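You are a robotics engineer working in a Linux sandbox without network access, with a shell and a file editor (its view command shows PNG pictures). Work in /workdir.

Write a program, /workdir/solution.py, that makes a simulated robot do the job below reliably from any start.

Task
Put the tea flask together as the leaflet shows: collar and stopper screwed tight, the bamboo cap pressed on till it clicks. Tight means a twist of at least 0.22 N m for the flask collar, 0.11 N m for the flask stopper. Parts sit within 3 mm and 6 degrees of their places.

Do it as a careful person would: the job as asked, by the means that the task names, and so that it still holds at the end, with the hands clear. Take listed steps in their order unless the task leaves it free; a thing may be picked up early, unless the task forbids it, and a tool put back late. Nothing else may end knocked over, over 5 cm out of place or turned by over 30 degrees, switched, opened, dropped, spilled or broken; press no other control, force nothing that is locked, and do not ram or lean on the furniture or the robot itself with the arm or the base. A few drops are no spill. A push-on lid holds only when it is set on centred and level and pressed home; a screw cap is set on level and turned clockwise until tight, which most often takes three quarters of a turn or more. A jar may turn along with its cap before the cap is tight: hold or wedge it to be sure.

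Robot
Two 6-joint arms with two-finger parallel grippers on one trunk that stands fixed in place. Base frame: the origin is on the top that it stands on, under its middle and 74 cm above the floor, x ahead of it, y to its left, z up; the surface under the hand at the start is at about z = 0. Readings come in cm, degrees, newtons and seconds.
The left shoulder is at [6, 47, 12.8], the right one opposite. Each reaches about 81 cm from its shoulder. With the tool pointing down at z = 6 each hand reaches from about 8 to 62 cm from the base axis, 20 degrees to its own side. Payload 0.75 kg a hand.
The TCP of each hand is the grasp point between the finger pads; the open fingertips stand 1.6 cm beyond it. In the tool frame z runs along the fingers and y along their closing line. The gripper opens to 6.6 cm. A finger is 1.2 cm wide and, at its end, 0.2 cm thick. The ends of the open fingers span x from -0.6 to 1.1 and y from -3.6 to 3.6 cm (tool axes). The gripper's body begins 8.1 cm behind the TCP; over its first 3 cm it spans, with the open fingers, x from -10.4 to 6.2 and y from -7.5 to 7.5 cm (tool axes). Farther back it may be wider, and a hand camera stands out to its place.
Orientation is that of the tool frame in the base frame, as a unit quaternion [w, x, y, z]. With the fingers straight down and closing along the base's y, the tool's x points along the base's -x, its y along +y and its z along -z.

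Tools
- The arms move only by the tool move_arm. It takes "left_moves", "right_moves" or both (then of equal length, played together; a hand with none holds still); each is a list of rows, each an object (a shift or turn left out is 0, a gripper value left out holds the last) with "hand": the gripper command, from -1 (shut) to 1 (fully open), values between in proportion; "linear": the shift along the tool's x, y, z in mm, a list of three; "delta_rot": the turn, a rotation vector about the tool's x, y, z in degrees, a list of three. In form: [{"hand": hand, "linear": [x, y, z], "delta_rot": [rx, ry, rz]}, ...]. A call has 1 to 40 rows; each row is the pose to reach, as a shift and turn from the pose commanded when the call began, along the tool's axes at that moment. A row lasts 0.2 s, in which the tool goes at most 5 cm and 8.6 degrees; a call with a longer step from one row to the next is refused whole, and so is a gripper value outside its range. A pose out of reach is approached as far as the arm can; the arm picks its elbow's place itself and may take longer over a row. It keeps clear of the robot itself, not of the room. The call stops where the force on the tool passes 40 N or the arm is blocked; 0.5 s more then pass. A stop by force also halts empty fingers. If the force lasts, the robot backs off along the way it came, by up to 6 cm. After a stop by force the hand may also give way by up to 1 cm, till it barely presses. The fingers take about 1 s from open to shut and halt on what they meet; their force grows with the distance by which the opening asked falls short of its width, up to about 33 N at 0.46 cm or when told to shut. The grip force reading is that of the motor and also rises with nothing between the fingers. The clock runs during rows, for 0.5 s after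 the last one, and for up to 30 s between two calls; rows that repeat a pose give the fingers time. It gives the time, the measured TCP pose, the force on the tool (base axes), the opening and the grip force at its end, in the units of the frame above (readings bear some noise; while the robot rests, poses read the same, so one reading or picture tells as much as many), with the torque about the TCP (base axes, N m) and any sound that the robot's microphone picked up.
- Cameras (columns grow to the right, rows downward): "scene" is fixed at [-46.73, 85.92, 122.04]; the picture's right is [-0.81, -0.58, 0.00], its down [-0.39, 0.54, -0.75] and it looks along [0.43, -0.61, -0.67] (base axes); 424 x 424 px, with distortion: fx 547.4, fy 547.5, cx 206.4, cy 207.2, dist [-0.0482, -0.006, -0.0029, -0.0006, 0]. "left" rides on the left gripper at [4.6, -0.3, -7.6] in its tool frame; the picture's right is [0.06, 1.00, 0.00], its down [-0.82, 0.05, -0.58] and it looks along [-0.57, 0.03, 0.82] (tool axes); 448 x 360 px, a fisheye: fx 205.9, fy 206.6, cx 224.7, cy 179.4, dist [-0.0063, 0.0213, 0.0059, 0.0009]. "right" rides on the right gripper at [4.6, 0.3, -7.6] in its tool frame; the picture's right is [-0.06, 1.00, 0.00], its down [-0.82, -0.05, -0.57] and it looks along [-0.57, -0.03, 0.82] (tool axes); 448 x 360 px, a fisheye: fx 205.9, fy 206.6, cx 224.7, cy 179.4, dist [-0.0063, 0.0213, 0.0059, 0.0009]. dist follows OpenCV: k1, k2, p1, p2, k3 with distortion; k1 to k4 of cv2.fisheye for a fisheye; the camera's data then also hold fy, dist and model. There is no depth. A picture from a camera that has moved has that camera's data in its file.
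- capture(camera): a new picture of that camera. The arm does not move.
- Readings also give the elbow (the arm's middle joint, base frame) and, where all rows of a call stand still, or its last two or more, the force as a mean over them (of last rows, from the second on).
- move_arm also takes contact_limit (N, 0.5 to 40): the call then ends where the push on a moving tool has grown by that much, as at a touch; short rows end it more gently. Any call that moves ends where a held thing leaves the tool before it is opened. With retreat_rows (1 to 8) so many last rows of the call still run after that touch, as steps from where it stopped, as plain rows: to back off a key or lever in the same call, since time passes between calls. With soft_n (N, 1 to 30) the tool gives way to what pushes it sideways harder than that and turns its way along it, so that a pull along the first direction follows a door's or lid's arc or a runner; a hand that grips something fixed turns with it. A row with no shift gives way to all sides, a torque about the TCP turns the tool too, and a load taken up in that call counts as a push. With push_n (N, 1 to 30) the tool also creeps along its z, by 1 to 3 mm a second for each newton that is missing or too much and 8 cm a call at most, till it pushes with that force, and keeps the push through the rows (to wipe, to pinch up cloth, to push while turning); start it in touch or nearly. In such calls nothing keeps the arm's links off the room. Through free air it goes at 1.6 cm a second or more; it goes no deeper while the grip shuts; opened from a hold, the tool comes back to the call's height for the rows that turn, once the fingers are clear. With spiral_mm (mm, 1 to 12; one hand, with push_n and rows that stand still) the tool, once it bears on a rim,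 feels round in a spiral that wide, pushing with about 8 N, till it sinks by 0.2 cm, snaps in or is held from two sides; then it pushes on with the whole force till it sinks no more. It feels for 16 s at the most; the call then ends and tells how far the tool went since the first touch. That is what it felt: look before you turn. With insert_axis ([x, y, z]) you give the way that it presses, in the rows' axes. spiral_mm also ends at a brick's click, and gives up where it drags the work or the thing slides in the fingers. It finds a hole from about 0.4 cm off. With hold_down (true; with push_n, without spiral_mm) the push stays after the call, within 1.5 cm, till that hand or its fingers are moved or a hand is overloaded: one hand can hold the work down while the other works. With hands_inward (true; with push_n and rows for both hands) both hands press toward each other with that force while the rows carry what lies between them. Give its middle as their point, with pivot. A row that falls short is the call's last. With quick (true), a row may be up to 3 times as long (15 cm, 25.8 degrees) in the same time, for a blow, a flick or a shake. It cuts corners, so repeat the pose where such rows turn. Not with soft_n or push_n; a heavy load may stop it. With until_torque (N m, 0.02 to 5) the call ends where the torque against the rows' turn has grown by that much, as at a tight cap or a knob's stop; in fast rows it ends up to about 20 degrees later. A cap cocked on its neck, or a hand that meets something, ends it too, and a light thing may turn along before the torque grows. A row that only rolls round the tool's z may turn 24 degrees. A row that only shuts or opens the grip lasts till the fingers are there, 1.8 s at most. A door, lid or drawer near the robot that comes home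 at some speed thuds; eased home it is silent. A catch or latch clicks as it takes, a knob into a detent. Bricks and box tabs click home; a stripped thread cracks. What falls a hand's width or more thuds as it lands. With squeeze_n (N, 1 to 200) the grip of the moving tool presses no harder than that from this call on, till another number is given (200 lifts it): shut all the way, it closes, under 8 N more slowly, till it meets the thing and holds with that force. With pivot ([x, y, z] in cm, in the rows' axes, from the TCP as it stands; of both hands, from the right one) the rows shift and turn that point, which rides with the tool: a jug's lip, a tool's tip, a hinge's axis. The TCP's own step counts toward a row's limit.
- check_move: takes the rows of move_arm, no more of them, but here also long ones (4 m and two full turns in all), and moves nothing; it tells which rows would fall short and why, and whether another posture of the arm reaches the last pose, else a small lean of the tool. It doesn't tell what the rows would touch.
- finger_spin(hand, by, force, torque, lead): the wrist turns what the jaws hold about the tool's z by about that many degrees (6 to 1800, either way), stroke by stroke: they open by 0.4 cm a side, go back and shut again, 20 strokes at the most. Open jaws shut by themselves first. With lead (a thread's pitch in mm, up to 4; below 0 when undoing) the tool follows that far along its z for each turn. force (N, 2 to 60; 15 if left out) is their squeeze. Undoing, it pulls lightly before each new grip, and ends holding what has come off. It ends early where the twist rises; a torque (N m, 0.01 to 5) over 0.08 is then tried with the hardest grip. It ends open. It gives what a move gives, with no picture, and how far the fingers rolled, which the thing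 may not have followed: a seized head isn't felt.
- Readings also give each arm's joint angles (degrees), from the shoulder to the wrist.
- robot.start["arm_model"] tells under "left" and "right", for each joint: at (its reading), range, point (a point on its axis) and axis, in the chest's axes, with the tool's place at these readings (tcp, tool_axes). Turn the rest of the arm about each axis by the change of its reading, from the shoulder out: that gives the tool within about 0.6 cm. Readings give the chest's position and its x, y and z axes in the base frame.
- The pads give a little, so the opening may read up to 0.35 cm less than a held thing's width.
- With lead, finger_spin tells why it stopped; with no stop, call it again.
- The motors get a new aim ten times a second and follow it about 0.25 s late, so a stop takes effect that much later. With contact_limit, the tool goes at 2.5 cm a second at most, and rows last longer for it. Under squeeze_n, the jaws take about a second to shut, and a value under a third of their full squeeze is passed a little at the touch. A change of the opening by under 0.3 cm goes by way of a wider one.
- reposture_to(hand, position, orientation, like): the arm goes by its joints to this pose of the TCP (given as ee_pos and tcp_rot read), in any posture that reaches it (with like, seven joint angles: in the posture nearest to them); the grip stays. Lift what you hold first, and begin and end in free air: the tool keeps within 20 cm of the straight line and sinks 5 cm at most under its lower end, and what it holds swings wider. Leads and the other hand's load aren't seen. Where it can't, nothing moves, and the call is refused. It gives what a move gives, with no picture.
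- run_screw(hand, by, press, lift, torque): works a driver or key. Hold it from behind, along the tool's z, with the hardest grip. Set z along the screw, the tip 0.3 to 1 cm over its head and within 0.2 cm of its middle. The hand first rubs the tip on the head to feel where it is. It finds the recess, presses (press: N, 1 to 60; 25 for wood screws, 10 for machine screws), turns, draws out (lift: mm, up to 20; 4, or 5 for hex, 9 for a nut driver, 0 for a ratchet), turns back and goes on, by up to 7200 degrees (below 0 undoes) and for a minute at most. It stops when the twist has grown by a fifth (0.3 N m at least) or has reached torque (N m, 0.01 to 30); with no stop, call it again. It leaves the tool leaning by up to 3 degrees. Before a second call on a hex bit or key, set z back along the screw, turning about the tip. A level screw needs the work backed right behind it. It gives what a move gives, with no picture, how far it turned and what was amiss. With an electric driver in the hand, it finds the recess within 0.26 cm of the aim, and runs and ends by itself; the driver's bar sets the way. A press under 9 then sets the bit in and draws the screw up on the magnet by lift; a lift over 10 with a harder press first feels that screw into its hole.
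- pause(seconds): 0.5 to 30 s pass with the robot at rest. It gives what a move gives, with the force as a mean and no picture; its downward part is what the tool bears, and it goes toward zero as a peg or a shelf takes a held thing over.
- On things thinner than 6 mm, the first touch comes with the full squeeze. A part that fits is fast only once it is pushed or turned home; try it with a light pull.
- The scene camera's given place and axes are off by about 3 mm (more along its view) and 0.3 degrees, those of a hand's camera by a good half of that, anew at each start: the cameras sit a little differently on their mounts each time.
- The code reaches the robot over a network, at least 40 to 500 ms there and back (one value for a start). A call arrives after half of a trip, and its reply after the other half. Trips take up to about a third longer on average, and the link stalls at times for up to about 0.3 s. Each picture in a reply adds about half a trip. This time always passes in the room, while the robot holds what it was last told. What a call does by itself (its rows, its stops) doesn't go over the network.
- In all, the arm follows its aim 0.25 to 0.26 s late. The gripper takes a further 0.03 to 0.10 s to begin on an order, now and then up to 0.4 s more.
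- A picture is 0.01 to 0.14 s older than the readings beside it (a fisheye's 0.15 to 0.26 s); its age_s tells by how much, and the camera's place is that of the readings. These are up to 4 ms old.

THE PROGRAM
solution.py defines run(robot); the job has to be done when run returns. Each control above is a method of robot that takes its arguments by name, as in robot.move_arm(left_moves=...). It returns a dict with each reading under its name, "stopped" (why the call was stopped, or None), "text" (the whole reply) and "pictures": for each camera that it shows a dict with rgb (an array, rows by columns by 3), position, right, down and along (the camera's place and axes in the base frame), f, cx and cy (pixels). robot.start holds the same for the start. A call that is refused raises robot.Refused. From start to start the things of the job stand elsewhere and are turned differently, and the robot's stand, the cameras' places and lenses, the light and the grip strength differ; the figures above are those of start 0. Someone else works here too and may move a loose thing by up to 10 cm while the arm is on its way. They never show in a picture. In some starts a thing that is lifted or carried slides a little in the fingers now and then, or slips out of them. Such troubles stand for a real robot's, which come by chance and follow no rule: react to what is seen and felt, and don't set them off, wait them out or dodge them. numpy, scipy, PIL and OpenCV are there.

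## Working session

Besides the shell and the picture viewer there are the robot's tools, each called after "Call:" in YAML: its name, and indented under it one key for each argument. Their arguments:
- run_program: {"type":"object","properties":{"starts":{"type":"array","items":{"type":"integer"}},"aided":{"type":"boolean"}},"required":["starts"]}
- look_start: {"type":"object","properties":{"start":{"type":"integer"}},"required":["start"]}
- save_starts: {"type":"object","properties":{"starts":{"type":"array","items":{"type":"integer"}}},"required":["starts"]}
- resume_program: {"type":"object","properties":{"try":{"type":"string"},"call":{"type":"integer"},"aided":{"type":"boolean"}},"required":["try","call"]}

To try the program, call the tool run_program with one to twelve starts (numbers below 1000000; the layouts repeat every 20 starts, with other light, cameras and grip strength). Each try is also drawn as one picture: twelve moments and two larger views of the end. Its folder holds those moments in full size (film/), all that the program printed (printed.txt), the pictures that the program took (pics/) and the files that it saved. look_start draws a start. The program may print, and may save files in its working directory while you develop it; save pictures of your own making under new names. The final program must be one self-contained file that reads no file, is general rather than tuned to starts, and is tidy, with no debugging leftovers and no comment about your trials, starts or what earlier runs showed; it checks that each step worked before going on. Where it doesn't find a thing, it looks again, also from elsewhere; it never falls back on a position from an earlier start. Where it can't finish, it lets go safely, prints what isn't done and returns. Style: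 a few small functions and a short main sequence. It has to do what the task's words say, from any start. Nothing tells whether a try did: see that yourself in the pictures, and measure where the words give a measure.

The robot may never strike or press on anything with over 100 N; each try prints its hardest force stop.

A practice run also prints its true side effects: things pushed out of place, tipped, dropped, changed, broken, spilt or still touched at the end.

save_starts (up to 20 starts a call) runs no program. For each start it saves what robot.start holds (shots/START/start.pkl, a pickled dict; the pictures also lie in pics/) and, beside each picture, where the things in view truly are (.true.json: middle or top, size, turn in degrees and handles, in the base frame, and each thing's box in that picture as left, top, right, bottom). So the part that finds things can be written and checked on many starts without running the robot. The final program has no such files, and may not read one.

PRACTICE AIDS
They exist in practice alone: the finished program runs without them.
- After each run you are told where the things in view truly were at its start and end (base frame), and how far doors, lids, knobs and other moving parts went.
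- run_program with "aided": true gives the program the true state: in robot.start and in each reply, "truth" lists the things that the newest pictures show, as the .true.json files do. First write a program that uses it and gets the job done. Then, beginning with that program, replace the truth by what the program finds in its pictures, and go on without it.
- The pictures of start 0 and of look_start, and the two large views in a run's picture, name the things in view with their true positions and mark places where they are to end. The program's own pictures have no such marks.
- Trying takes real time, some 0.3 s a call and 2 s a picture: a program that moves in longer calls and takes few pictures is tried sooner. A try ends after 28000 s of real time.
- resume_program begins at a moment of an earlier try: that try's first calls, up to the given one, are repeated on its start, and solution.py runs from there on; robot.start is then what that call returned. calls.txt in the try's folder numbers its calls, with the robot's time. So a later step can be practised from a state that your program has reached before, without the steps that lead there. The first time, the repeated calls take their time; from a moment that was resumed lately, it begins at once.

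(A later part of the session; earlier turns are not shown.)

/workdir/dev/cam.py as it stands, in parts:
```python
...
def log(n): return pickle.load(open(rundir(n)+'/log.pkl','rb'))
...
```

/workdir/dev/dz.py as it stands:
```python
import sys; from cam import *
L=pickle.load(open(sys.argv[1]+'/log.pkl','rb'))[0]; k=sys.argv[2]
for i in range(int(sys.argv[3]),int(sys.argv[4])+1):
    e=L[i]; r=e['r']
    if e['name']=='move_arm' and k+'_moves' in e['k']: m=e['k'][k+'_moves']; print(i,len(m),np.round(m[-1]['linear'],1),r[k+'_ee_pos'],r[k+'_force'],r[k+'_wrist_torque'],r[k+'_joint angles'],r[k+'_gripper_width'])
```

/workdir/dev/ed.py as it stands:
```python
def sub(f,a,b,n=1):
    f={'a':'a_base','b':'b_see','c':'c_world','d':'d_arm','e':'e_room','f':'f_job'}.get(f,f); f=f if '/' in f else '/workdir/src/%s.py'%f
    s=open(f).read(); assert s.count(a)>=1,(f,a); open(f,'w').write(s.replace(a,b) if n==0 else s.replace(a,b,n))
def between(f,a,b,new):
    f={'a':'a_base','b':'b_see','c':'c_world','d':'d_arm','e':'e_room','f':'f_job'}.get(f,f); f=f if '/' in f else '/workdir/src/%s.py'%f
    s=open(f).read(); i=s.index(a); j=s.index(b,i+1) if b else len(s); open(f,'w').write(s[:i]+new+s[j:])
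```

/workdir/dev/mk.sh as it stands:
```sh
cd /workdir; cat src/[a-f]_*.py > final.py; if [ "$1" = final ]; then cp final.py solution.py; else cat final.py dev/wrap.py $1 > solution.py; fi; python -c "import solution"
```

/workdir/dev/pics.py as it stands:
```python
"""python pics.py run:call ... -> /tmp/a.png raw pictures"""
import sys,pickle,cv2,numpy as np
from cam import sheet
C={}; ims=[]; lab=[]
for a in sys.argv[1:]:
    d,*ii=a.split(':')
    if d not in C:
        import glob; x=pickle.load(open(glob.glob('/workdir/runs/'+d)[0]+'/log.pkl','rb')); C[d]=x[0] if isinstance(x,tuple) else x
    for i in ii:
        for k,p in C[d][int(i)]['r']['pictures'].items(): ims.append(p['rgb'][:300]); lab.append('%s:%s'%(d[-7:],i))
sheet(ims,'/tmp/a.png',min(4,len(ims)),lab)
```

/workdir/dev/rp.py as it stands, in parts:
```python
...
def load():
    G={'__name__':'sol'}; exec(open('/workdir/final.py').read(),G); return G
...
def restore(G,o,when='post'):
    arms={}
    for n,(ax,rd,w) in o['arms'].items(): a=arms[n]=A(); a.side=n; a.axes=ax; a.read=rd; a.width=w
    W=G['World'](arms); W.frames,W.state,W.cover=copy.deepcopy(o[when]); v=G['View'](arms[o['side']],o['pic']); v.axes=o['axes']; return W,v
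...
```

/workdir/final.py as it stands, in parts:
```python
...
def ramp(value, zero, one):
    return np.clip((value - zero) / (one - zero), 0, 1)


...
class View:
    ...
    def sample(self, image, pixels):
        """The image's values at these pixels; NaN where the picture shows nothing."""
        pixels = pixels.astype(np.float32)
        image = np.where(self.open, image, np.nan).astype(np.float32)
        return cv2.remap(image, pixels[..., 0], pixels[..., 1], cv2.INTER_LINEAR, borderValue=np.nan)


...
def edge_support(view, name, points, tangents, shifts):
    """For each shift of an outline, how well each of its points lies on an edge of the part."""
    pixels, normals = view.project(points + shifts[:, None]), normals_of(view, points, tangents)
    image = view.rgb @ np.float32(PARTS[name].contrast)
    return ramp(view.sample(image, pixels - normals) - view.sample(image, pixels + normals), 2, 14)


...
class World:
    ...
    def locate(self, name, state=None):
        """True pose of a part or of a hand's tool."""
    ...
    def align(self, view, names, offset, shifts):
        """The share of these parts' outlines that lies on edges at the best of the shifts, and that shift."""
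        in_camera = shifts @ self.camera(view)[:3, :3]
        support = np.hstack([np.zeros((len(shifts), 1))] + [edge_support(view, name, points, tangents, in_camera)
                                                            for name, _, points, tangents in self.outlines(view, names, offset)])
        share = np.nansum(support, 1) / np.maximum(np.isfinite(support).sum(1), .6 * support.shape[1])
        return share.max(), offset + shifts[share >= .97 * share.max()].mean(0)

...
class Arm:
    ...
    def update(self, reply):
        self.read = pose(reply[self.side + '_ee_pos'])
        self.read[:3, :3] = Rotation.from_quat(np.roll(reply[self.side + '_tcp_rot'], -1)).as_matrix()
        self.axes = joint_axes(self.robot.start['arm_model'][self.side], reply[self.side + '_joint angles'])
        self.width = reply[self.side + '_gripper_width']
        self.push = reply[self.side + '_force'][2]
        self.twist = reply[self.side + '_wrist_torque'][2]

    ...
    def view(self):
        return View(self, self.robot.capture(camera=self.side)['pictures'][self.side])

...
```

Call:
run_program:
  starts: [5,11,12,13,14,15,16,17,18,19,29,23]
  aided: true

```text
start 5: the program ran to its end; ended at 765 s after 380 calls; force stops 0; side effects: none; picture: runs/018_start5/film.png
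truly, at the start (base frame, cm): glass flask middle [11.3, -10.9, 6.0], turned 118.0 degrees; grip sleeve middle [4.0, 13.5, 2.8], turned 136.0 degrees; leaf basket middle [16.6, 22.5, 2.7], turned 48.0 degrees; flask collar middle [22.1, 16.1, 1.5], turned -125.0 degrees; flask stopper middle [31.4, 17.9, 1.2], turned 148.0 degrees; bamboo flask cap middle [14.3, 9.8, 1.7], turned 173.0 degrees; tea flask leaflet middle [42.5, -3.1, 13.3], turned -126.0 degrees
truly, at the end (base frame, cm): glass flask middle [17.6, -2.8, 6.0], turned 111.0 degrees; grip sleeve middle [17.6, -2.8, 3.8], turned 155.0 degrees; leaf basket middle [17.5, -2.7, 9.5], turned 36.0 degrees; flask collar middle [26.0, 6.1, 1.5], turned -117.0 degrees; flask stopper middle [31.4, 17.9, 1.2], turned 148.0 degrees; bamboo flask cap middle [14.3, 9.8, 1.7], turned 173.0 degrees; tea flask leaflet middle [42.5, -3.1, 13.3], turned -126.0 degrees
Mounting the collar: the flask is not in front of the holding hand
Mounting the collar: the flask is not in front of the holding hand
Mounting the collar: the flask is not in front of the holding hand
Mounting the collar: the flask is not in front of the holding hand
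Mounting the collar: the flask is not in front of the holding hand
Not done: collar, stopper, cap
real 578

start 11: the program ran to its end; ended at 534 s after 373 calls; force stops 0; side effects: none; picture: runs/018_start11/film.png
truly, at the start (base frame, cm): glass flask middle [20.4, -4.3, 6.0], turned 59.0 degrees; grip sleeve middle [23.9, 20.6, 2.8], turned -117.0 degrees; leaf basket middle [39.6, -17.7, 2.7], turned 109.0 degrees; flask collar middle [20.9, 9.9, 1.5], turned -141.0 degrees; flask stopper middle [24.1, -16.7, 1.2], turned -6.0 degrees; bamboo flask cap middle [30.2, 9.7, 1.7], turned -90.0 degrees; dark wedge middle [31.2, 46.0, 1.9], turned -100.0 degrees; long mould wall middle [40.0, 50.5, 3.6], turned -93.0 degrees; press block middle [23.0, 52.0, 3.1], turned -96.0 degrees; short mould wall middle [32.0, 55.0, 1.8], turned -10.0 degrees; iron mould bed middle [31.0, 71.0, 1.9], turned -90.0 degrees; steel lock bar middle [42.5, 73.0, 0.5], turned -2.0 degrees; brick mould leaflet middle [59.4, 71.0, 13.3], turned -90.0 degrees
truly, at the end (base frame, cm): glass flask middle [18.9, -3.0, 6.0], turned 62.0 degrees; grip sleeve middle [18.9, -3.1, 3.8], turned -132.0 degrees; leaf basket middle [18.9, -3.0, 9.5], turned 142.0 degrees; flask collar middle [18.9, -3.0, 12.2], turned -108.0 degrees; bamboo flask cap middle [18.9, -3.0, 14.2], turned -107.0 degrees; dark wedge middle [31.2, 46.0, 1.9], turned -100.0 degrees; press block middle [23.0, 52.0, 3.1], turned -96.0 degrees; short mould wall middle [32.0, 55.0, 1.8], turned -10.0 degrees; long mould wall middle [40.0, 50.5, 3.6], turned -93.0 degrees
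real 515

start 12: the program ran to its end; ended at 681 s after 423 calls; force stops 0; side effects: none; picture: runs/018_start12/film.png
truly, at the start (base frame, cm): glass flask middle [30.8, -14.8, 6.0], turned -168.0 degrees; grip sleeve middle [24.3, 4.0, 2.8], turned 117.0 degrees; leaf basket middle [35.4, -28.4, 2.7], turned -174.0 degrees; flask collar middle [30.2, 15.0, 1.5], turned -117.0 degrees; flask stopper middle [38.8, -0.4, 1.2], turned -149.0 degrees; bamboo flask cap middle [18.6, -8.5, 1.7], turned 73.0 degrees; tea flask leaflet middle [55.8, -7.5, 13.3], turned -81.0 degrees
truly, at the end (base frame, cm): glass flask middle [17.0, 1.7, 6.0], turned -143.0 degrees; grip sleeve middle [16.9, 1.6, 3.8], turned -14.0 degrees; leaf basket middle [17.0, 1.6, 9.5], turned -130.0 degrees; flask collar middle [17.0, 1.7, 12.2], turned -150.0 degrees; flask stopper middle [17.0, 1.7, 13.9], turned 53.0 degrees; bamboo flask cap middle [17.0, 1.7, 14.2], turned -9.0 degrees; dark wedge middle [31.1, 46.0, 1.9], turned -100.0 degrees; press block middle [23.0, 52.0, 3.1], turned -96.0 degrees; short mould wall middle [32.0, 55.0, 1.8], turned -10.0 degrees; long mould wall middle [40.0, 50.5, 3.6], turned -93.0 degrees
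Mounting the stopper: it found no way there; nothing moved
real 633

start 13: the program ran to its end; ended at 1103 s after 655 calls; force stops 0; side effects: none; picture: runs/018_start13/film.png
truly, at the start (base frame, cm): glass flask middle [17.3, 15.8, 6.0], turned 47.0 degrees; grip sleeve middle [18.9, -7.8, 2.8], turned -17.0 degrees; leaf basket middle [22.0, 1.9, 2.7], turned -163.0 degrees; flask collar middle [29.7, 2.5, 1.5], turned -83.0 degrees; flask stopper middle [32.3, -17.4, 1.2], turned 65.0 degrees; bamboo flask cap middle [28.1, 12.2, 1.7], turned 107.0 degrees; dark wedge middle [26.2, 51.0, 1.9], turned -100.0 degrees; long mould wall middle [35.0, 55.5, 3.6], turned -93.0 degrees; tea flask leaflet middle [51.8, -5.1, 13.3], turned -89.0 degrees; press block middle [18.0, 57.0, 3.1], turned -96.0 degrees; short mould wall middle [27.0, 60.0, 1.8], turned -10.0 degrees
truly, at the end (base frame, cm): glass flask middle [16.1, -2.0, 6.0], turned 37.0 degrees; grip sleeve middle [16.2, -2.0, 3.8], turned 149.0 degrees; leaf basket middle [16.1, -2.0, 9.5], turned 65.0 degrees; flask collar middle [16.1, -2.0, 12.2], turned -110.0 degrees; bamboo flask cap middle [16.1, -2.0, 14.2], turned 89.0 degrees; dark wedge middle [26.2, 51.0, 1.9], turned -100.0 degrees; press block middle [18.0, 57.0, 3.1], turned -96.0 degrees; long mould wall middle [35.0, 55.5, 3.6], turned -93.0 degrees; short mould wall middle [27.0, 60.0, 1.8], turned -10.0 degrees
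Mounting the sleeve: the sleeve was moved
Mounting the collar: the flask is not where it was
Mounting the stopper: the flask is not in front of the holding hand
Mounting the stopper: the flask is not in front of the holding hand
Mounting the stopper: the flask is not in front of the holding hand
real 896

start 14: the program ran to its end; ended at 865 s after 532 calls; force stops 0; side effects: none; picture: runs/018_start14/film.png
truly, at the start (base frame, cm): glass flask middle [17.0, -6.0, 6.0], turned 112.0 degrees; grip sleeve middle [28.9, 7.4, 2.8], turned 154.0 degrees; leaf basket middle [35.6, -3.5, 2.7], turned -88.0 degrees; flask collar middle [24.7, 30.9, 1.5], turned 108.0 degrees; flask stopper middle [30.6, -21.1, 1.2], turned 35.0 degrees; bamboo flask cap middle [14.2, 7.4, 1.7], turned 166.0 degrees; tea flask leaflet middle [54.8, 1.5, 13.3], turned -84.0 degrees
truly, at the end (base frame, cm): glass flask middle [22.5, -0.8, 6.0], turned 111.0 degrees; grip sleeve middle [22.6, -0.8, 3.8], turned 146.0 degrees; leaf basket middle [22.5, -0.8, 9.5], turned -73.0 degrees; flask collar middle [22.5, -0.8, 12.2], turned 72.0 degrees; bamboo flask cap middle [22.6, -0.9, 14.3], turned -106.0 degrees; dark wedge middle [31.2, 51.0, 1.9], turned -100.0 degrees; press block middle [23.0, 57.0, 3.1], turned -96.0 degrees
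Mounting the sleeve: the sleeve was moved
Mounting the collar: the flask is not where it was
Mounting the collar: the flask is not where it was
real 821

start 15: the program ran to its end; ended at 585 s after 373 calls; force stops 0; side effects: none; picture: runs/018_start15/film.png
truly, at the start (base frame, cm): glass flask middle [26.4, 2.1, 6.0], turned 98.0 degrees; grip sleeve middle [15.2, -10.0, 2.8], turned -58.0 degrees; leaf basket middle [24.0, -8.9, 2.7], turned 80.0 degrees; flask collar middle [21.2, 31.6, 1.5], turned -87.0 degrees; flask stopper middle [18.8, 14.0, 1.2], turned 100.0 degrees; bamboo flask cap middle [13.8, 2.1, 1.7], turned -22.0 degrees; tea flask leaflet middle [51.1, 0.4, 13.3], turned -87.0 degrees; dark wedge middle [26.2, 51.0, 1.9], turned -100.0 degrees
truly, at the end (base frame, cm): glass flask middle [25.5, 0.3, 6.0], turned 97.0 degrees; grip sleeve middle [25.5, 0.4, 3.8], turned -50.0 degrees; leaf basket middle [25.5, 0.3, 9.5], turned -146.0 degrees; flask collar middle [25.5, 0.3, 12.2], turned -116.0 degrees; bamboo flask cap middle [25.5, 0.3, 14.2], turned 39.0 degrees; dark wedge middle [26.2, 51.0, 1.9], turned -100.0 degrees; press block middle [18.0, 57.0, 3.1], turned -96.0 degrees; long mould wall middle [35.0, 55.5, 3.6], turned -93.0 degrees; short mould wall middle [27.0, 60.0, 1.8], turned -10.0 degrees
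real 581

start 16: the program ran to its end; ended at 547 s after 379 calls; force stops 0; side effects: none; picture: runs/018_start16/film.png
truly, at the start (base frame, cm): glass flask middle [35.7, 3.4, 6.0], turned -175.0 degrees; grip sleeve middle [26.5, -11.9, 2.8], turned 128.0 degrees; leaf basket middle [36.9, -4.4, 2.7], turned 67.0 degrees; flask collar middle [17.0, 15.7, 1.5], turned -167.0 degrees; flask stopper middle [14.5, -7.3, 1.2], turned -168.0 degrees; bamboo flask cap middle [32.6, -24.9, 1.7], turned 27.0 degrees; tea flask leaflet middle [57.9, -8.0, 13.3], turned -91.0 degrees; dark wedge middle [31.2, 36.0, 1.9], turned -100.0 degrees; long mould wall middle [40.0, 40.5, 3.6], turned -93.0 degrees; press block middle [23.0, 42.0, 3.1], turned -96.0 degrees; short mould wall middle [32.0, 45.0, 1.8], turned -10.0 degrees
truly, at the end (base frame, cm): glass flask middle [26.9, 0.3, 6.0], turned 173.0 degrees; grip sleeve middle [26.9, 0.3, 3.8], turned 134.0 degrees; leaf basket middle [26.9, 0.2, 9.5], turned 91.0 degrees; flask collar middle [26.9, 0.3, 12.2], turned -173.0 degrees; flask stopper middle [26.9, 0.3, 13.9], turned -2.0 degrees; bamboo flask cap middle [26.9, 0.3, 14.2], turned 55.0 degrees; press block middle [23.0, 42.0, 3.1], turned -96.0 degrees; dark wedge middle [31.2, 36.0, 1.9], turned -100.0 degrees; short mould wall middle [32.0, 45.0, 1.8], turned -10.0 degrees; long mould wall middle [40.0, 40.5, 3.6], turned -93.0 degrees
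real 553

start 17: the program ran to its end; ended at 629 s after 399 calls; force stops 0; side effects: none; picture: runs/018_start17/film.png
truly, at the start (base frame, cm): glass flask middle [37.3, -12.5, 6.0], turned -122.0 degrees; grip sleeve middle [23.0, 1.2, 2.8], turned -143.0 degrees; leaf basket middle [38.9, 0.4, 2.7], turned 162.0 degrees; flask collar middle [30.8, 16.0, 1.5], turned 134.0 degrees; flask stopper middle [25.7, -13.2, 1.2], turned -179.0 degrees; bamboo flask cap middle [20.2, -19.6, 1.7], turned 97.0 degrees; tea flask leaflet middle [57.1, 2.3, 13.3], turned -91.0 degrees
truly, at the end (base frame, cm): glass flask middle [18.5, -1.6, 6.0], turned -93.0 degrees; grip sleeve middle [18.4, -1.7, 3.8], turned 66.0 degrees; leaf basket middle [18.5, -1.7, 9.5], turned 131.0 degrees; flask collar middle [18.5, -1.6, 12.2], turned 102.0 degrees; bamboo flask cap middle [18.5, -1.6, 14.2], turned 108.0 degrees
real 584

start 18: the program ran to its end; ended at 688 s after 448 calls; force stops 0; side effects: none; picture: runs/018_start18/film.png
truly, at the start (base frame, cm): glass flask middle [30.6, -10.5, 6.0], turned -88.0 degrees; grip sleeve middle [12.3, 16.8, 2.8], turned 176.0 degrees; leaf basket middle [23.6, 10.4, 2.7], turned 47.0 degrees; flask collar middle [21.0, -3.4, 1.5], turned 82.0 degrees; flask stopper middle [16.2, -15.2, 1.2], turned -126.0 degrees; bamboo flask cap middle [21.6, 29.5, 1.7], turned 93.0 degrees; tea flask leaflet middle [50.8, -4.8, 13.3], turned -79.0 degrees; dark wedge middle [26.2, 41.0, 1.9], turned -100.0 degrees
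truly, at the end (base frame, cm): glass flask middle [29.6, 0.2, 6.0], turned -78.0 degrees; grip sleeve middle [29.7, 0.2, 3.8], turned -177.0 degrees; flask collar middle [29.6, 0.2, 12.2], turned -149.0 degrees; bamboo flask cap middle [29.6, 0.2, 14.2], turned 80.0 degrees; dark wedge middle [26.2, 41.0, 1.9], turned -100.0 degrees; press block middle [18.0, 47.0, 3.1], turned -96.0 degrees; short mould wall middle [27.0, 50.0, 1.8], turned -10.0 degrees; long mould wall middle [35.0, 45.5, 3.6], turned -93.0 degrees
Mounting the collar: the flask is not where it was
real 666

start 19: the program ran to its end; ended at 917 s after 436 calls; force stops 0; side effects: none; picture: runs/018_start19/film.png
truly, at the start (base frame, cm): glass flask middle [36.2, -0.5, 6.0], turned 79.0 degrees; grip sleeve middle [34.4, 16.1, 2.8], turned -72.0 degrees; leaf basket middle [10.9, 11.5, 2.7], turned 167.0 degrees; flask collar middle [33.8, 27.2, 1.5], turned -125.0 degrees; flask stopper middle [13.0, -21.1, 1.2], turned -116.0 degrees; bamboo flask cap middle [25.5, -11.9, 1.7], turned 167.0 degrees; tea flask leaflet middle [54.7, -1.6, 13.3], turned -87.0 degrees; dark wedge middle [31.1, 46.0, 1.9], turned -100.0 degrees
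truly, at the end (base frame, cm): glass flask middle [26.6, 0.1, 6.0], turned 81.0 degrees; grip sleeve middle [26.7, 0.0, 3.8], turned -98.0 degrees; leaf basket middle [26.6, 0.1, 9.5], turned 179.0 degrees; flask collar middle [15.6, 6.1, 1.5], turned 168.0 degrees; flask stopper middle [13.0, -21.1, 1.2], turned -116.0 degrees; bamboo flask cap middle [25.5, -11.9, 1.7], turned 167.0 degrees; dark wedge middle [31.1, 46.0, 1.9], turned -100.0 degrees; press block middle [23.0, 52.0, 3.1], turned -96.0 degrees; short mould wall middle [32.0, 55.0, 1.8], turned -10.0 degrees; long mould wall middle [40.0, 50.5, 3.6], turned -93.0 degrees
Mounting the collar: the flask is not where it was
Mounting the collar: the flask is not where it was
Mounting the collar: the flask is not where it was
Mounting the collar: the flask is not where it was
Mounting the collar: the flask is not where it was
Not done: collar, stopper, cap
real 799

start 29: the program ran to its end; ended at 840 s after 449 calls; force stops 0; side effects: none; picture: runs/018_start29/film.png
truly, at the start (base frame, cm): glass flask middle [7.9, -14.6, 6.0], turned 47.0 degrees; grip sleeve middle [20.5, -9.6, 2.8], turned -49.0 degrees; leaf basket middle [34.1, -6.6, 2.7], turned 1.0 degrees; flask collar middle [18.1, 12.4, 1.5], turned 82.0 degrees; flask stopper middle [19.6, 1.5, 1.2], turned 58.0 degrees; bamboo flask cap middle [32.7, 13.6, 1.7], turned -1.0 degrees; long mould wall middle [40.0, 50.5, 3.6], turned -93.0 degrees; dark wedge middle [31.1, 46.0, 1.9], turned -100.0 degrees; short mould wall middle [32.0, 55.0, 1.8], turned -10.0 degrees; press block middle [23.0, 52.0, 3.1], turned -96.0 degrees; brick mould leaflet middle [59.3, 71.0, 13.3], turned -90.0 degrees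; iron mould bed middle [31.0, 71.0, 1.9], turned -90.0 degrees; steel lock bar middle [42.5, 73.0, 0.5], turned -2.0 degrees
truly, at the end (base frame, cm): glass flask middle [28.3, 0.6, 6.0], turned 24.0 degrees; grip sleeve middle [28.4, 0.7, 3.8], turned -133.0 degrees; leaf basket middle [28.4, 0.6, 9.5], turned 76.0 degrees; flask collar middle [19.7, 14.0, 1.5], turned 82.0 degrees; flask stopper middle [19.6, 1.5, 1.2], turned 58.0 degrees; bamboo flask cap middle [32.7, 13.6, 1.7], turned -1.0 degrees; dark wedge middle [31.1, 46.0, 1.9], turned -100.0 degrees; press block middle [23.0, 52.0, 3.1], turned -96.0 degrees; short mould wall middle [32.0, 55.0, 1.8], turned -10.0 degrees; long mould wall middle [40.0, 50.5, 3.6], turned -93.0 degrees
Mounting the sleeve: the sleeve is stuck 2.1 cm above its seat
Mounting the collar: the collar was moved
Mounting the collar: the flask is not where it was
Mounting the collar: the flask is not where it was
Mounting the collar: the flask is not where it was
Mounting the collar: the flask is not where it was
Not done: collar, stopper, cap
real 732

start 23: the program ran to its end; ended at 817 s after 437 calls; force stops 0; side effects: none; picture: runs/018_start23/film.png
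truly, at the start (base frame, cm): glass flask middle [28.4, -5.4, 6.0], turned 42.0 degrees; grip sleeve middle [36.8, 26.7, 2.8], turned -46.0 degrees; leaf basket middle [29.2, -26.5, 2.7], turned -71.0 degrees; flask collar middle [20.6, 11.2, 1.5], turned -91.0 degrees; flask stopper middle [38.0, -3.6, 1.2], turned 161.0 degrees; bamboo flask cap middle [24.0, 20.7, 1.7], turned -14.0 degrees; long mould wall middle [40.0, 50.5, 3.6], turned -93.0 degrees; dark wedge middle [31.2, 46.0, 1.9], turned -100.0 degrees; short mould wall middle [32.0, 55.0, 1.8], turned -10.0 degrees; press block middle [23.0, 52.0, 3.1], turned -96.0 degrees; tea flask leaflet middle [52.1, -6.8, 13.3], turned -89.0 degrees; brick mould leaflet middle [59.4, 71.0, 13.3], turned -90.0 degrees; iron mould bed middle [31.0, 71.0, 1.9], turned -90.0 degrees; steel lock bar middle [42.5, 73.0, 0.5], turned -2.0 degrees
truly, at the end (base frame, cm): glass flask middle [26.4, 0.2, 6.0], turned 46.0 degrees; grip sleeve middle [26.4, 0.2, 3.8], turned -82.0 degrees; flask collar middle [26.4, 0.2, 12.2], turned -102.0 degrees; bamboo flask cap middle [26.4, 0.2, 14.2], turned -26.0 degrees; dark wedge middle [31.2, 46.0, 1.9], turned -100.0 degrees; press block middle [23.0, 52.0, 3.1], turned -96.0 degrees; short mould wall middle [32.0, 55.0, 1.8], turned -10.0 degrees; long mould wall middle [40.0, 50.5, 3.6], turned -93.0 degrees
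Mounting the collar: the flask is not where it was
real 751
```

```bash
cd /workdir; grep "side \[" runs/018_*/trace.txt | sed 's/runs.018_start//; s/.trace.txt//; s/   side ..sleeve..//' | awk -F: '{if($1!=p){printf "\n%s: ",$1;p=$1}; printf "%s |",$2}' | cut -c1-330; echo; for s in 19 29 14 13 18 23; do echo == $s; grep -m1 -B3 "TROUBLE.*flask is not where" runs/018_start$s/trace.txt | cut -c1-150; done; grep -B8 "stuck" runs/018_start29/trace.txt | cut -c1-170; grep -B4 -A1 REFUSED runs/018_start12/trace.txt | cut -c1-150
```

```text
11: 143 0.57 [-0.15  0.22 -0.15] |146 0.56 [-0.11  0.41 -0.04] |253 0.76 [ 0.37 -0.23 -0.15] |256 0.66 [ 0.37 -0.23 -0.15] |
12: 143 0.79 [ 0.15 -0.15 -0.  ] |147 0.90 [0.22 0.07 0.07] |253 0.79 [-0.15  0.07 -0.15] |257 0.77 [-0.   -0.15 -0.15] |350 0.76 [ 0.22  0.22 -0.15] |354 0.80 [ 0.3   0.37 -0.  ] |
13: 203 0.76 [ 0.15 -0.    0.15] |206 0.71 [0.15 0.15 0.15] |274 0.79 [ 0.3  -0.    0.15] |278 0.73 [0.3 0.1 0.2] |387 0.54 [-0.    0.15 -0.15] |390 0.48 [-0.    0.15 -0.15] |439 0.50 [-0.08  0.3  -0.15] |488 0.45 [-0.15  0.3  -0.3 ] |539 0.51 [-0.3   0.3  -0.15] |542 0.52 [-0.15  0.07 -0.15] |
14: 172 0.67 [ 0.3   0.15 -0.  ] |175 0.68 [0.3  0.3  0.15] |237 0.56 [ 0.3   0.15 -0.  ] |240 0.65 [0.3  0.15 0.15] |303 0.63 [ 0.25 -0.    0.15] |306 0.59 [0.3  0.15 0.15] |418 0.67 [ 0.45  0.25 -0.35] |421 0.84 [ 0.45  0.22 -0.3 ] |
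15: 145 0.73 [ 0.15  0.3  -0.  ] |148 0.82 [0.3  0.6  0.15] |257 0.80 [ 0.15  0.45 -0.  ] |261 0.83 [0.15 0.45 0.15] |
16: 149 0.87 [-0.15  0.3  -0.  ] |152 0.89 [-0.08  0.45  0.07] |261 0.83 [ 0.1   0.1  -0.25] |265 0.82 [ 0.15 -0.   -0.3 ] |
17: 168 0.84 [ 0.3  -0.15 -0.  ] |171 0.75 [ 0.3  -0.08  0.07] |277 0.66 [ 0.15  0.07 -0.15] |280 0.57 [ 0.22 -0.08 -0.08] |
18: 145 0.72 [-0.    0.3  -0.15] |148 0.70 [-0.    0.3  -0.15] |210 0.66 [-0.    0.3  -0.15] |213 0.72 [-0.    0.15 -0.15] |329 0.73 [-0.    0.15 -0.15] |332 0.69 [-0.    0.15 -0.  ] |
19: 142 0.59 [-0.08  0.52 -0.3 ] |145 0.61 [ 0.07  0.6  -0.15] |208 0.61 [ 0.1  0.4 -0.1] |211 0.60 [ 0.2  0.4 -0. ] |274 0.62 [ 0.15  0.45 -0.  ] |277 0.64 [ 0.15  0.45 -0.  ] |338 0.63 [ 0.15  0.3  -0.  ] |341 0.61 [0.22 0.37 0.07] |405 0.67 [ 0.22  0.22 -0.  ] |409 0.65 [0.45 0.45 0.15] |
23: 144 0.62 [ 0.15 -0.15 -0.  ] |148 0.56 [ 0.15 -0.08  0.07] |209 0.54 [ 0.3 -0.3 -0. ] |212 0.61 [ 0.45 -0.    0.15] |321 0.88 [-0.08  0.07 -0.15] |324 0.86 [-0.   -0.   -0.15] |
29: 229 0.61 [0.15 0.07 0.15] |232 0.67 [0.3 0.3 0.3] |292 0.63 [ 0.15 -0.    0.15] |295 0.64 [0.3 0.3 0.3] |358 0.57 [0.3  0.15 0.22] |361 0.72 [0.3  0.22 0.3 ] |422 0.63 [ 0.15 -0.    0.15] |425 0.71 [0.3 0.3 0.3] |
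5: 164 0.37 [ 1.27 -0.53  0.37] |214 0.41 [ 1.35 -0.3   0.3 ] |266 0.36 [ 1.2  -0.45  0.15] |316 0.41 [ 1.2  -0.3   0.15] |366 0.40 [ 1.2  -0.15  0.15] |

== 19
149 HOLD [] 11 calls t=278
150   see l [39, 95, 41] sle[0.31 0.11 0.18]t0.1/0 z1.18 bas[0.35 0.11 0.19]t0.1/0 z6.99 col[ 0.32  0.06 -0.11]t2.3/2 z13.74
155   settle l 5 [25.86 -0.03 15.29] miss [ 0.12  0.01  0.05 -0.14 -0.07 -0.31] lag [0.03 0.03 1.96]
156 TROUBLE in set_on the flask is not where it was
== 29
236 HOLD [] 11 calls t=424
237   see l [14, 96, 40] sle[ 0.17 -0.    0.13]t0.4/0 z1.13 bas[ 0.23 -0.05  0.13]t0.6/0 z6.93 col[ 0.17 -0.1  -0.12]t3.0/2 z13.63
240   settle l 3 [28.39 -0.08 15.19] miss [ 0.03  0.07 -0.   -0.07  0.09  0.23] lag [-0.07 -0.02  1.88]
241 TROUBLE in set_on the flask is not where it was
== 14
179 HOLD [] 11 calls t=308
180   see l [35, 96, 37] sle[ 0.15 -0.14  0.16]t0.2/0 z1.16 bas[ 0.22 -0.21  0.22]t0.5/0 z7.02 col[ 0.22 -0.22 -0.11]t2.1/1 z13.75
184   settle l 4 [22.15 -1.51 15.3 ] miss [-0.03 -0.02  0.12 -0.31 -0.06 -0.18] lag [-0.08 -0.05  1.73]
185 TROUBLE in set_on the flask is not where it was
== 13
216   settle l 5 [16.82 -1.84 15.31] miss [-0.14  0.04 -0.01 -0.09  0.09 -0.29] lag [-0.24  0.02  1.07]
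217   see l [32, 32] sle[1.33 0.22 0.11]t0.3/0 z1.11 col[ 1.32  0.23 -0.18]t0.9/1 z12.97
219   settle l 2 [16.8  -1.85 15.34] miss [0.03 0.   0.21 0.01 0.01 0.28] lag [-0.13 -0.04  1.4 ]
220 TROUBLE in set_on the flask is not where it was
== 18
152 HOLD [] 11 calls t=250
153   see r [43, 96, 34] sle[-0.03 -0.09  0.17]t0.9/0 z1.17 bas[ 0.06 -0.12  0.12]t0.1/0 z6.92 col[-0.02 -0.13 -0.16]t1.1/1 z14.29
157   settle r 4 [29.14  0.3  15.26] miss [-0.   -0.03 -0.17 -0.08  0.02 -0.01] lag [ 0.02 -0.05  2.05]
158 TROUBLE in set_on the flask is not where it was
== 23
152 HOLD [] 12 calls t=296
153   see l [25, 96, 39] sle[-0.65  0.02  0.16]t0.2/0 z1.16 bas[-0.61  0.04  0.18]t0.5/0 z6.98 col[-0.57  0.04 -0.13]t1.7/1 z14.02
157   settle l 4 [25.36  0.32 15.25] miss [-0.06 -0.02  0.23 -0.32 -0.05 -0.  ] lag [-0.05  0.02  0.73]
158 TROUBLE in set_on the flask is not where it was
55 PICK ['sleeve'] 14 calls t=95
55   route [[20.6, -9.6, 12.7], [22.1, -8.1, 12.7], [23.6, -6.6, 12.7]]
59   see r [140, 31, 22, 50, 50] fla[0.33 0.09 0.01] col[ 0.18  0.12 -0.08] sto[0.21 0.07 0.01] cap[ 0.36  0.05 -0.01] sle[ 0.31 -0.03  0.17]t1.6/2 z13.57
62   settle r 3 [28.53  0.25 17.55] miss [ 0.02 -0.08  0.09  0.03  0.   -0.14] lag [-0.06 -0.08  1.99]
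63   see r [85, 50] fla[ 0.31 -0.08  0.01] sle[ 0.33 -0.18  0.08]t0.7/0 z12.78
64   settle r 1 [28.51  0.09 17.58] miss [-0.06 -0.06  0.04  0.05  0.   -0.22] lag [-0.06 -0.08  1.99]
65   see r [84, 50] fla[ 0.31 -0.09  0.01] sle[ 0.26 -0.15  0.09]t0.6/0 z12.89
76   lower r 11 [28.52  0.07  5.95] miss [ 0.03  0.04 -2.13] F [2.1, 4.9, 17.4]
76 TROUBLE in set_on the sleeve is stuck 2.1 cm above its seat
318   spin 3 roll -55 lag 1.7 M 0.23 z 15.53 Fz 5 w 3.24
319   spin 3 roll -58 lag 1.7 M 0.21 z 15.53 Fz 9 w 3.24
320   spin 3 roll -60 lag 2.7 M 0.44 z 15.50 Fz 6 w 3.23
322 SCREW ['stopper'] 50 calls t=495
326 REFUSED reposture_to it found no way there; nothing moved
330 LET_GO [] 4 calls t=510
```

```bash
cd /workdir/dev; python pics.py 018_start19:156 018_start29:241 018_start13:217:220 018_start5:164 018_start13:390:439 018_start12:147; sed -n '/^20[0-9] /p;/^21[0-9] /p' ../runs/018_start13/trace.txt | cut -c1-150; python dz.py ../runs/018_start29 right 66 76;  python dz.py ../runs/018_start12 left 322 330; python - <<'E'
import pickle
L=pickle.load(open('../runs/018_start12/log.pkl','rb'))[0]
print(L[326]['k']); print(L[328]['name'],L[329]['name'],L[330]['name'],L[330]['k'])
E
```

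```text
202   settle r 1 [15.1  -8.55  8.8 ] miss [0.05 0.37 0.47 0.87 0.17 0.09] lag [0. 0. 0.]
203   side ['sleeve'] 0.76 [ 0.15 -0.    0.15]
205   settle r 2 [15.59 -7.09  8.95] miss [-0.11  0.02 -0.11 -0.1  -0.22  0.07] lag [0.22 0.18 0.65]
206   side ['sleeve'] 0.71 [0.15 0.15 0.15]
210   grip r 4.78 [16.97 -1.56  8.95]
210 HOLD [] 11 calls t=362
211   see l [26, 96, 39] sle[1.36 0.3  0.11]t0.3/0 z1.11 bas[1.37 0.22 0.12]t0.4/0 z6.92 col[ 1.27  0.34 -0.11]t1.7/1 z14.44
216   settle l 5 [16.82 -1.84 15.31] miss [-0.14  0.04 -0.01 -0.09  0.09 -0.29] lag [-0.24  0.02  1.07]
217   see l [32, 32] sle[1.33 0.22 0.11]t0.3/0 z1.11 col[ 1.32  0.23 -0.18]t0.9/1 z12.97
219   settle l 2 [16.8  -1.85 15.34] miss [0.03 0.   0.21 0.01 0.01 0.28] lag [-0.13 -0.04  1.4 ]
66 2 [-0.2  1.   6. ] [28.11, 0.27, 17.11] [10.4, 20.9, 4.5] [-0.24, 0.06, -0.01] [64.3, 35.4, 0.0, 48.2, 1.7, 95.9, -110.2] 5.77
67 2 [0.2 0.5 6. ] [28.09, 0.2, 16.54] [9.9, 21.3, 4.3] [-0.28, 0.05, -0.01] [64.3, 35.0, 0.0, 50.1, 1.7, 94.5, -110.3] 5.77
68 2 [ 0.4 -0.3  6. ] [28.09, 0.23, 16.07] [9.1, 21.1, 2.8] [-0.27, 0.05, -0.03] [64.3, 35.0, 0.0, 51.1, 1.7, 93.5, -110.3] 5.77
69 2 [0.4 0.  6. ] [28.08, 0.23, 15.39] [10.0, 20.6, 4.1] [-0.24, 0.06, 0.01] [64.3, 34.9, 0.0, 52.5, 1.7, 92.2, -110.4] 5.77
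70 4 [ 0.6  0.5 15. ] [28.11, 0.25, 14.13] [8.1, 17.7, 3.0] [-0.28, 0.05, 0.0] [64.3, 34.6, 0.0, 55.5, 1.7, 89.2, -110.5] 5.77
71 4 [ 0.3  0.7 15. ] [28.08, 0.22, 12.62] [8.3, 18.0, 2.4] [-0.26, 0.02, 0.0] [64.3, 34.5, 0.0, 58.4, 1.7, 86.3, -110.6] 5.77
72 4 [ 0.6  0.4 15. ] [28.13, 0.25, 11.54] [6.4, 12.3, 1.9] [-0.21, 0.05, 0.02] [64.3, 34.5, 0.0, 60.5, 1.7, 83.8, -110.7] 5.77
73 4 [ 0.2  0.7 15. ] [28.11, 0.27, 10.42] [4.1, 8.8, 1.9] [-0.29, 0.02, 0.0] [64.3, 34.5, 0.0, 62.7, 1.7, 81.3, -110.8] 5.77
74 4 [ 0.5  0.8 15. ] [28.09, 0.23, 9.17] [2.9, 7.6, 3.6] [-0.18, -0.02, 0.02] [64.3, 34.5, 0.0, 65.1, 1.7, 78.5, -110.9] 5.77
75 4 [ 0.7  0.4 15. ] [28.1, 0.23, 8.33] [2.8, 4.5, 11.4] [-0.74, 0.24, 0.02] [64.3, 34.6, 0.0, 66.7, 1.8, 76.5, -111.0] 5.77
76 2 [ 0.5 -0.1  6. ] [28.12, 0.24, 8.29] [2.1, 4.9, 17.4] [-1.17, 0.36, 0.0] [64.2, 34.5, 0.0, 66.9, 1.8, 76.1, -111.1] 5.77
324 1 [0. 0. 0.] [20.07, 2.69, 8.0] [0.8, 1.5, -1.6] [-0.23, -0.14, -0.07] [74.1, 24.9, 0.0, 138.6, 4.2, -71.4, -0.5] 6.61
325 15 [-139.8   -1.   -95.3] [16.79, 11.4, 21.63] [1.0, -1.8, -9.1] [-0.21, -0.13, -0.02] [76.7, -19.9, 0.0, 152.9, 10.2, -40.6, -6.6] 6.61
329 1 [ 0. -0. -0.] [16.77, 11.32, 21.81] [0.9, -2.1, -6.6] [-0.17, -0.06, 0.03] [76.7, -20.0, 0.0, 152.7, 10.2, -40.5, -6.6] 6.61
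{'hand': 'left', 'position': [16.799999999999997, 25.85, 27.0], 'orientation': [5.2223273931826427e-17, 0.5221220371959662, 0.8528707863881456, -3.1970754080816763e-17], 'like': [62.94940299291389, -10.0, 0.0, 100.0, 0.0, 90.0, 0.0]}
move_arm move_arm reposture_to {'hand': 'left', 'position': [16.799999999999997, 25.85, 27.0], 'orientation': [5.2223273931826427e-17, 0.5221220371959662, 0.8528707863881456, -3.1970754080816763e-17], 'like': [62.94940299291389, -10.0, 0.0, 100.0, 0.0, 90.0, 0.0]}
```

View /tmp/a.png

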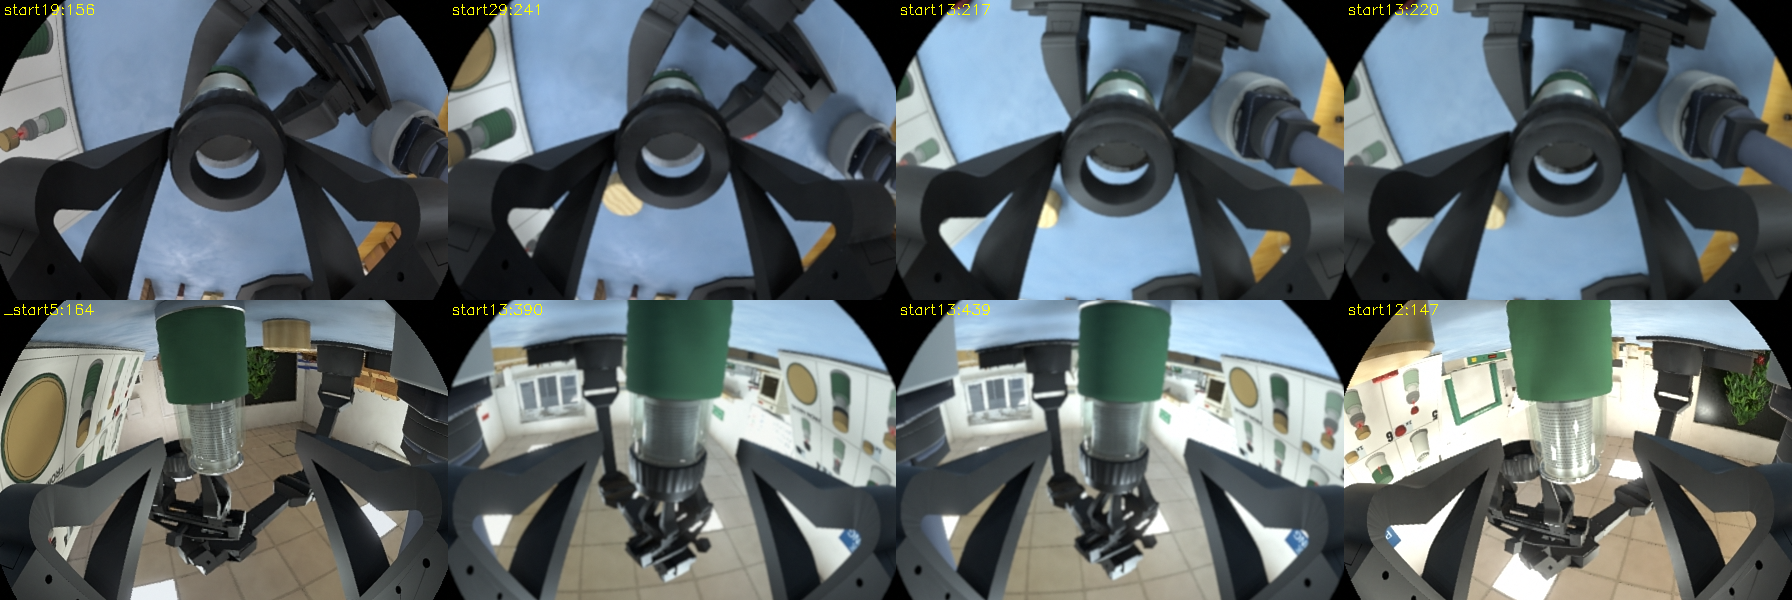

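```bash
cd /workdir/dev; cat > t7.py <<'E'
# side views: support under different settings
import sys,glob,pickle,numpy as np; from rp import *
np.set_printoptions(precision=2,suppress=True,linewidth=200)
G=load()
for d in sys.argv[1:]:
    L,R=pickle.load(open(d+'/log.pkl','rb')); ii=[int(l.split()[0]) for l in open(d+'/trace.txt') if ' side [' in l]; out=[]
    for i in ii[:2]+ii[-2:]:
        o=[x for x in R if x['i']<i][-1]; side=list(L[i]['r']['pictures'])[0]
        W,_=restore(G,o); a=W.arms[side]; a.robot=A(); a.robot.start=L[0]['r']; G['Arm'].update(a,L[i]['state']); v=G['View'](a,L[i]['r']['pictures'][side])
        sh,sf=W.align(v,['sleeve'],np.zeros(3),G['AROUND']); lat=W.locate(side)[:3,1]
        fa=[W.align(v,['sleeve'],lat*k,G['AROUND'])[0] for k in (4.5,-4.5)]
        out.append('%.2f%s f%.2f'%(sh,sf.round(1),max(fa)))
    print(d[-8:],' | '.join(out))
E
python t7.py ../runs/018_start{5,13,11,19}; python - <<'E'
from ed import *
sub('b',"ramp(view.sample(image, pixels - normals) - view.sample(image, pixels + normals), 2, 14)","ramp(view.sample(image, pixels - 1.3 * normals) - view.sample(image, pixels + 1.3 * normals), 2, 12)")
E
sh mk.sh; python t7.py ../runs/018_start{5,13,11,19}; python t5.py ../runs/018_start{5,13,11,19,16} | grep -v far | cut -c1-120
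```

```text
8_start5 0.37[ 1.3 -0.5  0.4] f0.26 | 0.41[ 1.3 -0.3  0.3] f0.28 | 0.41[ 1.2 -0.3  0.1] f0.28 | 0.40[ 1.2 -0.2  0.1] f0.27
_start13 0.76[ 0.1 -0.   0.1] f0.17 | 0.71[0.1 0.1 0.1] f0.16 | 0.51[-0.3  0.3 -0.2] f0.10 | 0.52[-0.2  0.1 -0.2] f0.09
_start11 0.57[-0.2  0.2 -0.2] f0.12 | 0.56[-0.1  0.4 -0. ] f0.11 | 0.76[ 0.4 -0.2 -0.2] f0.10 | 0.66[ 0.4 -0.2 -0.2] f0.07
_start19 0.59[-0.1  0.5 -0.3] f0.15 | 0.61[ 0.1  0.6 -0.2] f0.11 | 0.67[ 0.2  0.2 -0. ] f0.14 | 0.65[0.4 0.4 0.1] f0.10
8_start5 0.57[ 1.2 -0.6  0.4] f0.40 | 0.62[ 1.2 -0.5  0.3] f0.41 | 0.63[ 1.2 -0.3  0.1] f0.43 | 0.62[ 1.2 -0.2  0.1] f0.41
_start13 0.92[ 0.1 -0.1  0.1] f0.22 | 0.96[0.1 0.1 0.1] f0.20 | 0.72[-0.2  0.1 -0.2] f0.13 | 0.75[-0.2  0.1 -0.2] f0.10
_start11 0.84[-0.2  0.2 -0.2] f0.18 | 0.85[-0.   0.6 -0. ] f0.16 | 0.95[ 0.3 -0.1 -0.2] f0.14 | 0.91[ 0.3 -0.1 -0.2] f0.10
_start19 0.82[-0.1  0.5 -0.3] f0.22 | 0.84[ 0.1  0.6 -0.2] f0.14 | 0.89[ 0.2  0.2 -0. ] f0.20 | 0.84[0.4 0.4 0.1] f0.14
basket0      23 share [0.95 0.98 0.99] err [0.03 0.14] false [0.19 0.42] colour [0.51 0.91] err [0.1 0.4] slv [0.51 0.91
basket0h     5 share [0.93 0.94 0.98] err [0.07 0.11] false [0.17 0.38] colour [0.48 0.76] err [0.16 0.41] slv [0.48 0.7
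cap0         32 share [0.93 0.98 0.98] err [0.04 0.2 ] false [0.3  0.64] colour [0.43 0.92] err [0.1  0.42] slv [0.43 0.
cap0h        12 share [0.   0.   0.31] err [0.   1.02] false [0.44 0.93] colour [0.   0.03] err [0.53 1.89] slv [0.   0.
collar0      45 share [0.92 0.97 0.98] err [0.07 0.55] false [0.37 0.78] colour [0.47 1.  ] err [0.09 0.57] slv [0.47 1.
collar0h     11 share [0.   0.   0.97] err [0.07 0.96] false [0.49 0.94] colour [0.   0.27] err [0.39 1.9 ] slv [0.   0.
flask0       14 share [0.87 0.88 0.95] err [0.07 0.15] false [0.2  0.31] colour [0.64 0.81] err [0.1  0.28] slv [0.64 0.
flask0h      11 share [0.92 0.96 0.97] err [0.07 0.08] false [0.26 0.59] colour [0.36 0.43] err [0.3  0.53] slv [0.36 0.
flask1       6 share [0.91 0.91 0.93] err [0.   0.08] false [0.17 0.21] colour [0.75 0.78] err [0.28 0.4 ] slv [0.75 0.7
flask1h      10 share [0.9  0.9  0.93] err [0.   0.08] false [0.18 0.5 ] colour [0.56 0.72] err [0.25 0.4 ] slv [0.56 0.
flask2       9 share [0.89 0.91 0.93] err [0.07 0.07] false [0.14 0.2 ] colour [0.74 0.91] err [0.2  0.45] slv [0.56 0.6
flask2h      27 share [0.51 0.64 0.84] err [0.   0.07] false [0.14 0.23] colour [0.22 0.9 ] err [0.22 0.32] slv [0.07 0.
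flask3       4 share [0.89 0.9  0.94] err [0.08 0.08] false [0.21 0.3 ] colour [0.78 0.82] err [0.24 0.36] slv [0.68 0.8
flask3h      13 share [0.52 0.6  0.8 ] err [0.   0.07] false [0.23 0.4 ] colour [0.23 0.81] err [0.2 0.8] slv [0.12 0.75
flask4       3 share [0.96 0.96 0.97] err [0.   0.07] false [0.21 0.3 ] colour [1. 1.] err [0.   0.04] slv [0.75 0.79] (
flask4h      6 share [0.9  0.91 0.95] err [0.   0.08] false [0.26 0.92] colour [0.5  0.88] err [0.15 0.28] slv [0.5  0.7
flask5       3 share [0.95 0.95 0.96] err [0.08 0.11] false [0.14 0.29] colour [1. 1.] err [0.06 0.06] slv [0.76 0.79] (
sleeve0      14 share [0.95 0.98 0.99] err [0.05 0.09] false [0.16 0.31] colour [0.72 0.94] err [0.09 0.2 ] slv [0.72 0.
stopper0     40 share [0.92 0.98 0.98] err [0.06 0.34] false [0.27 0.65] colour [0.47 1.  ] err [0.09 0.36] slv [0.47 1.
stopper0h    11 share [0.   0.   0.97] err [0.05 1.04] false [0.28 0.94] colour [0.   0.69] err [0.15 1.9 ] slv [0.   0.
```

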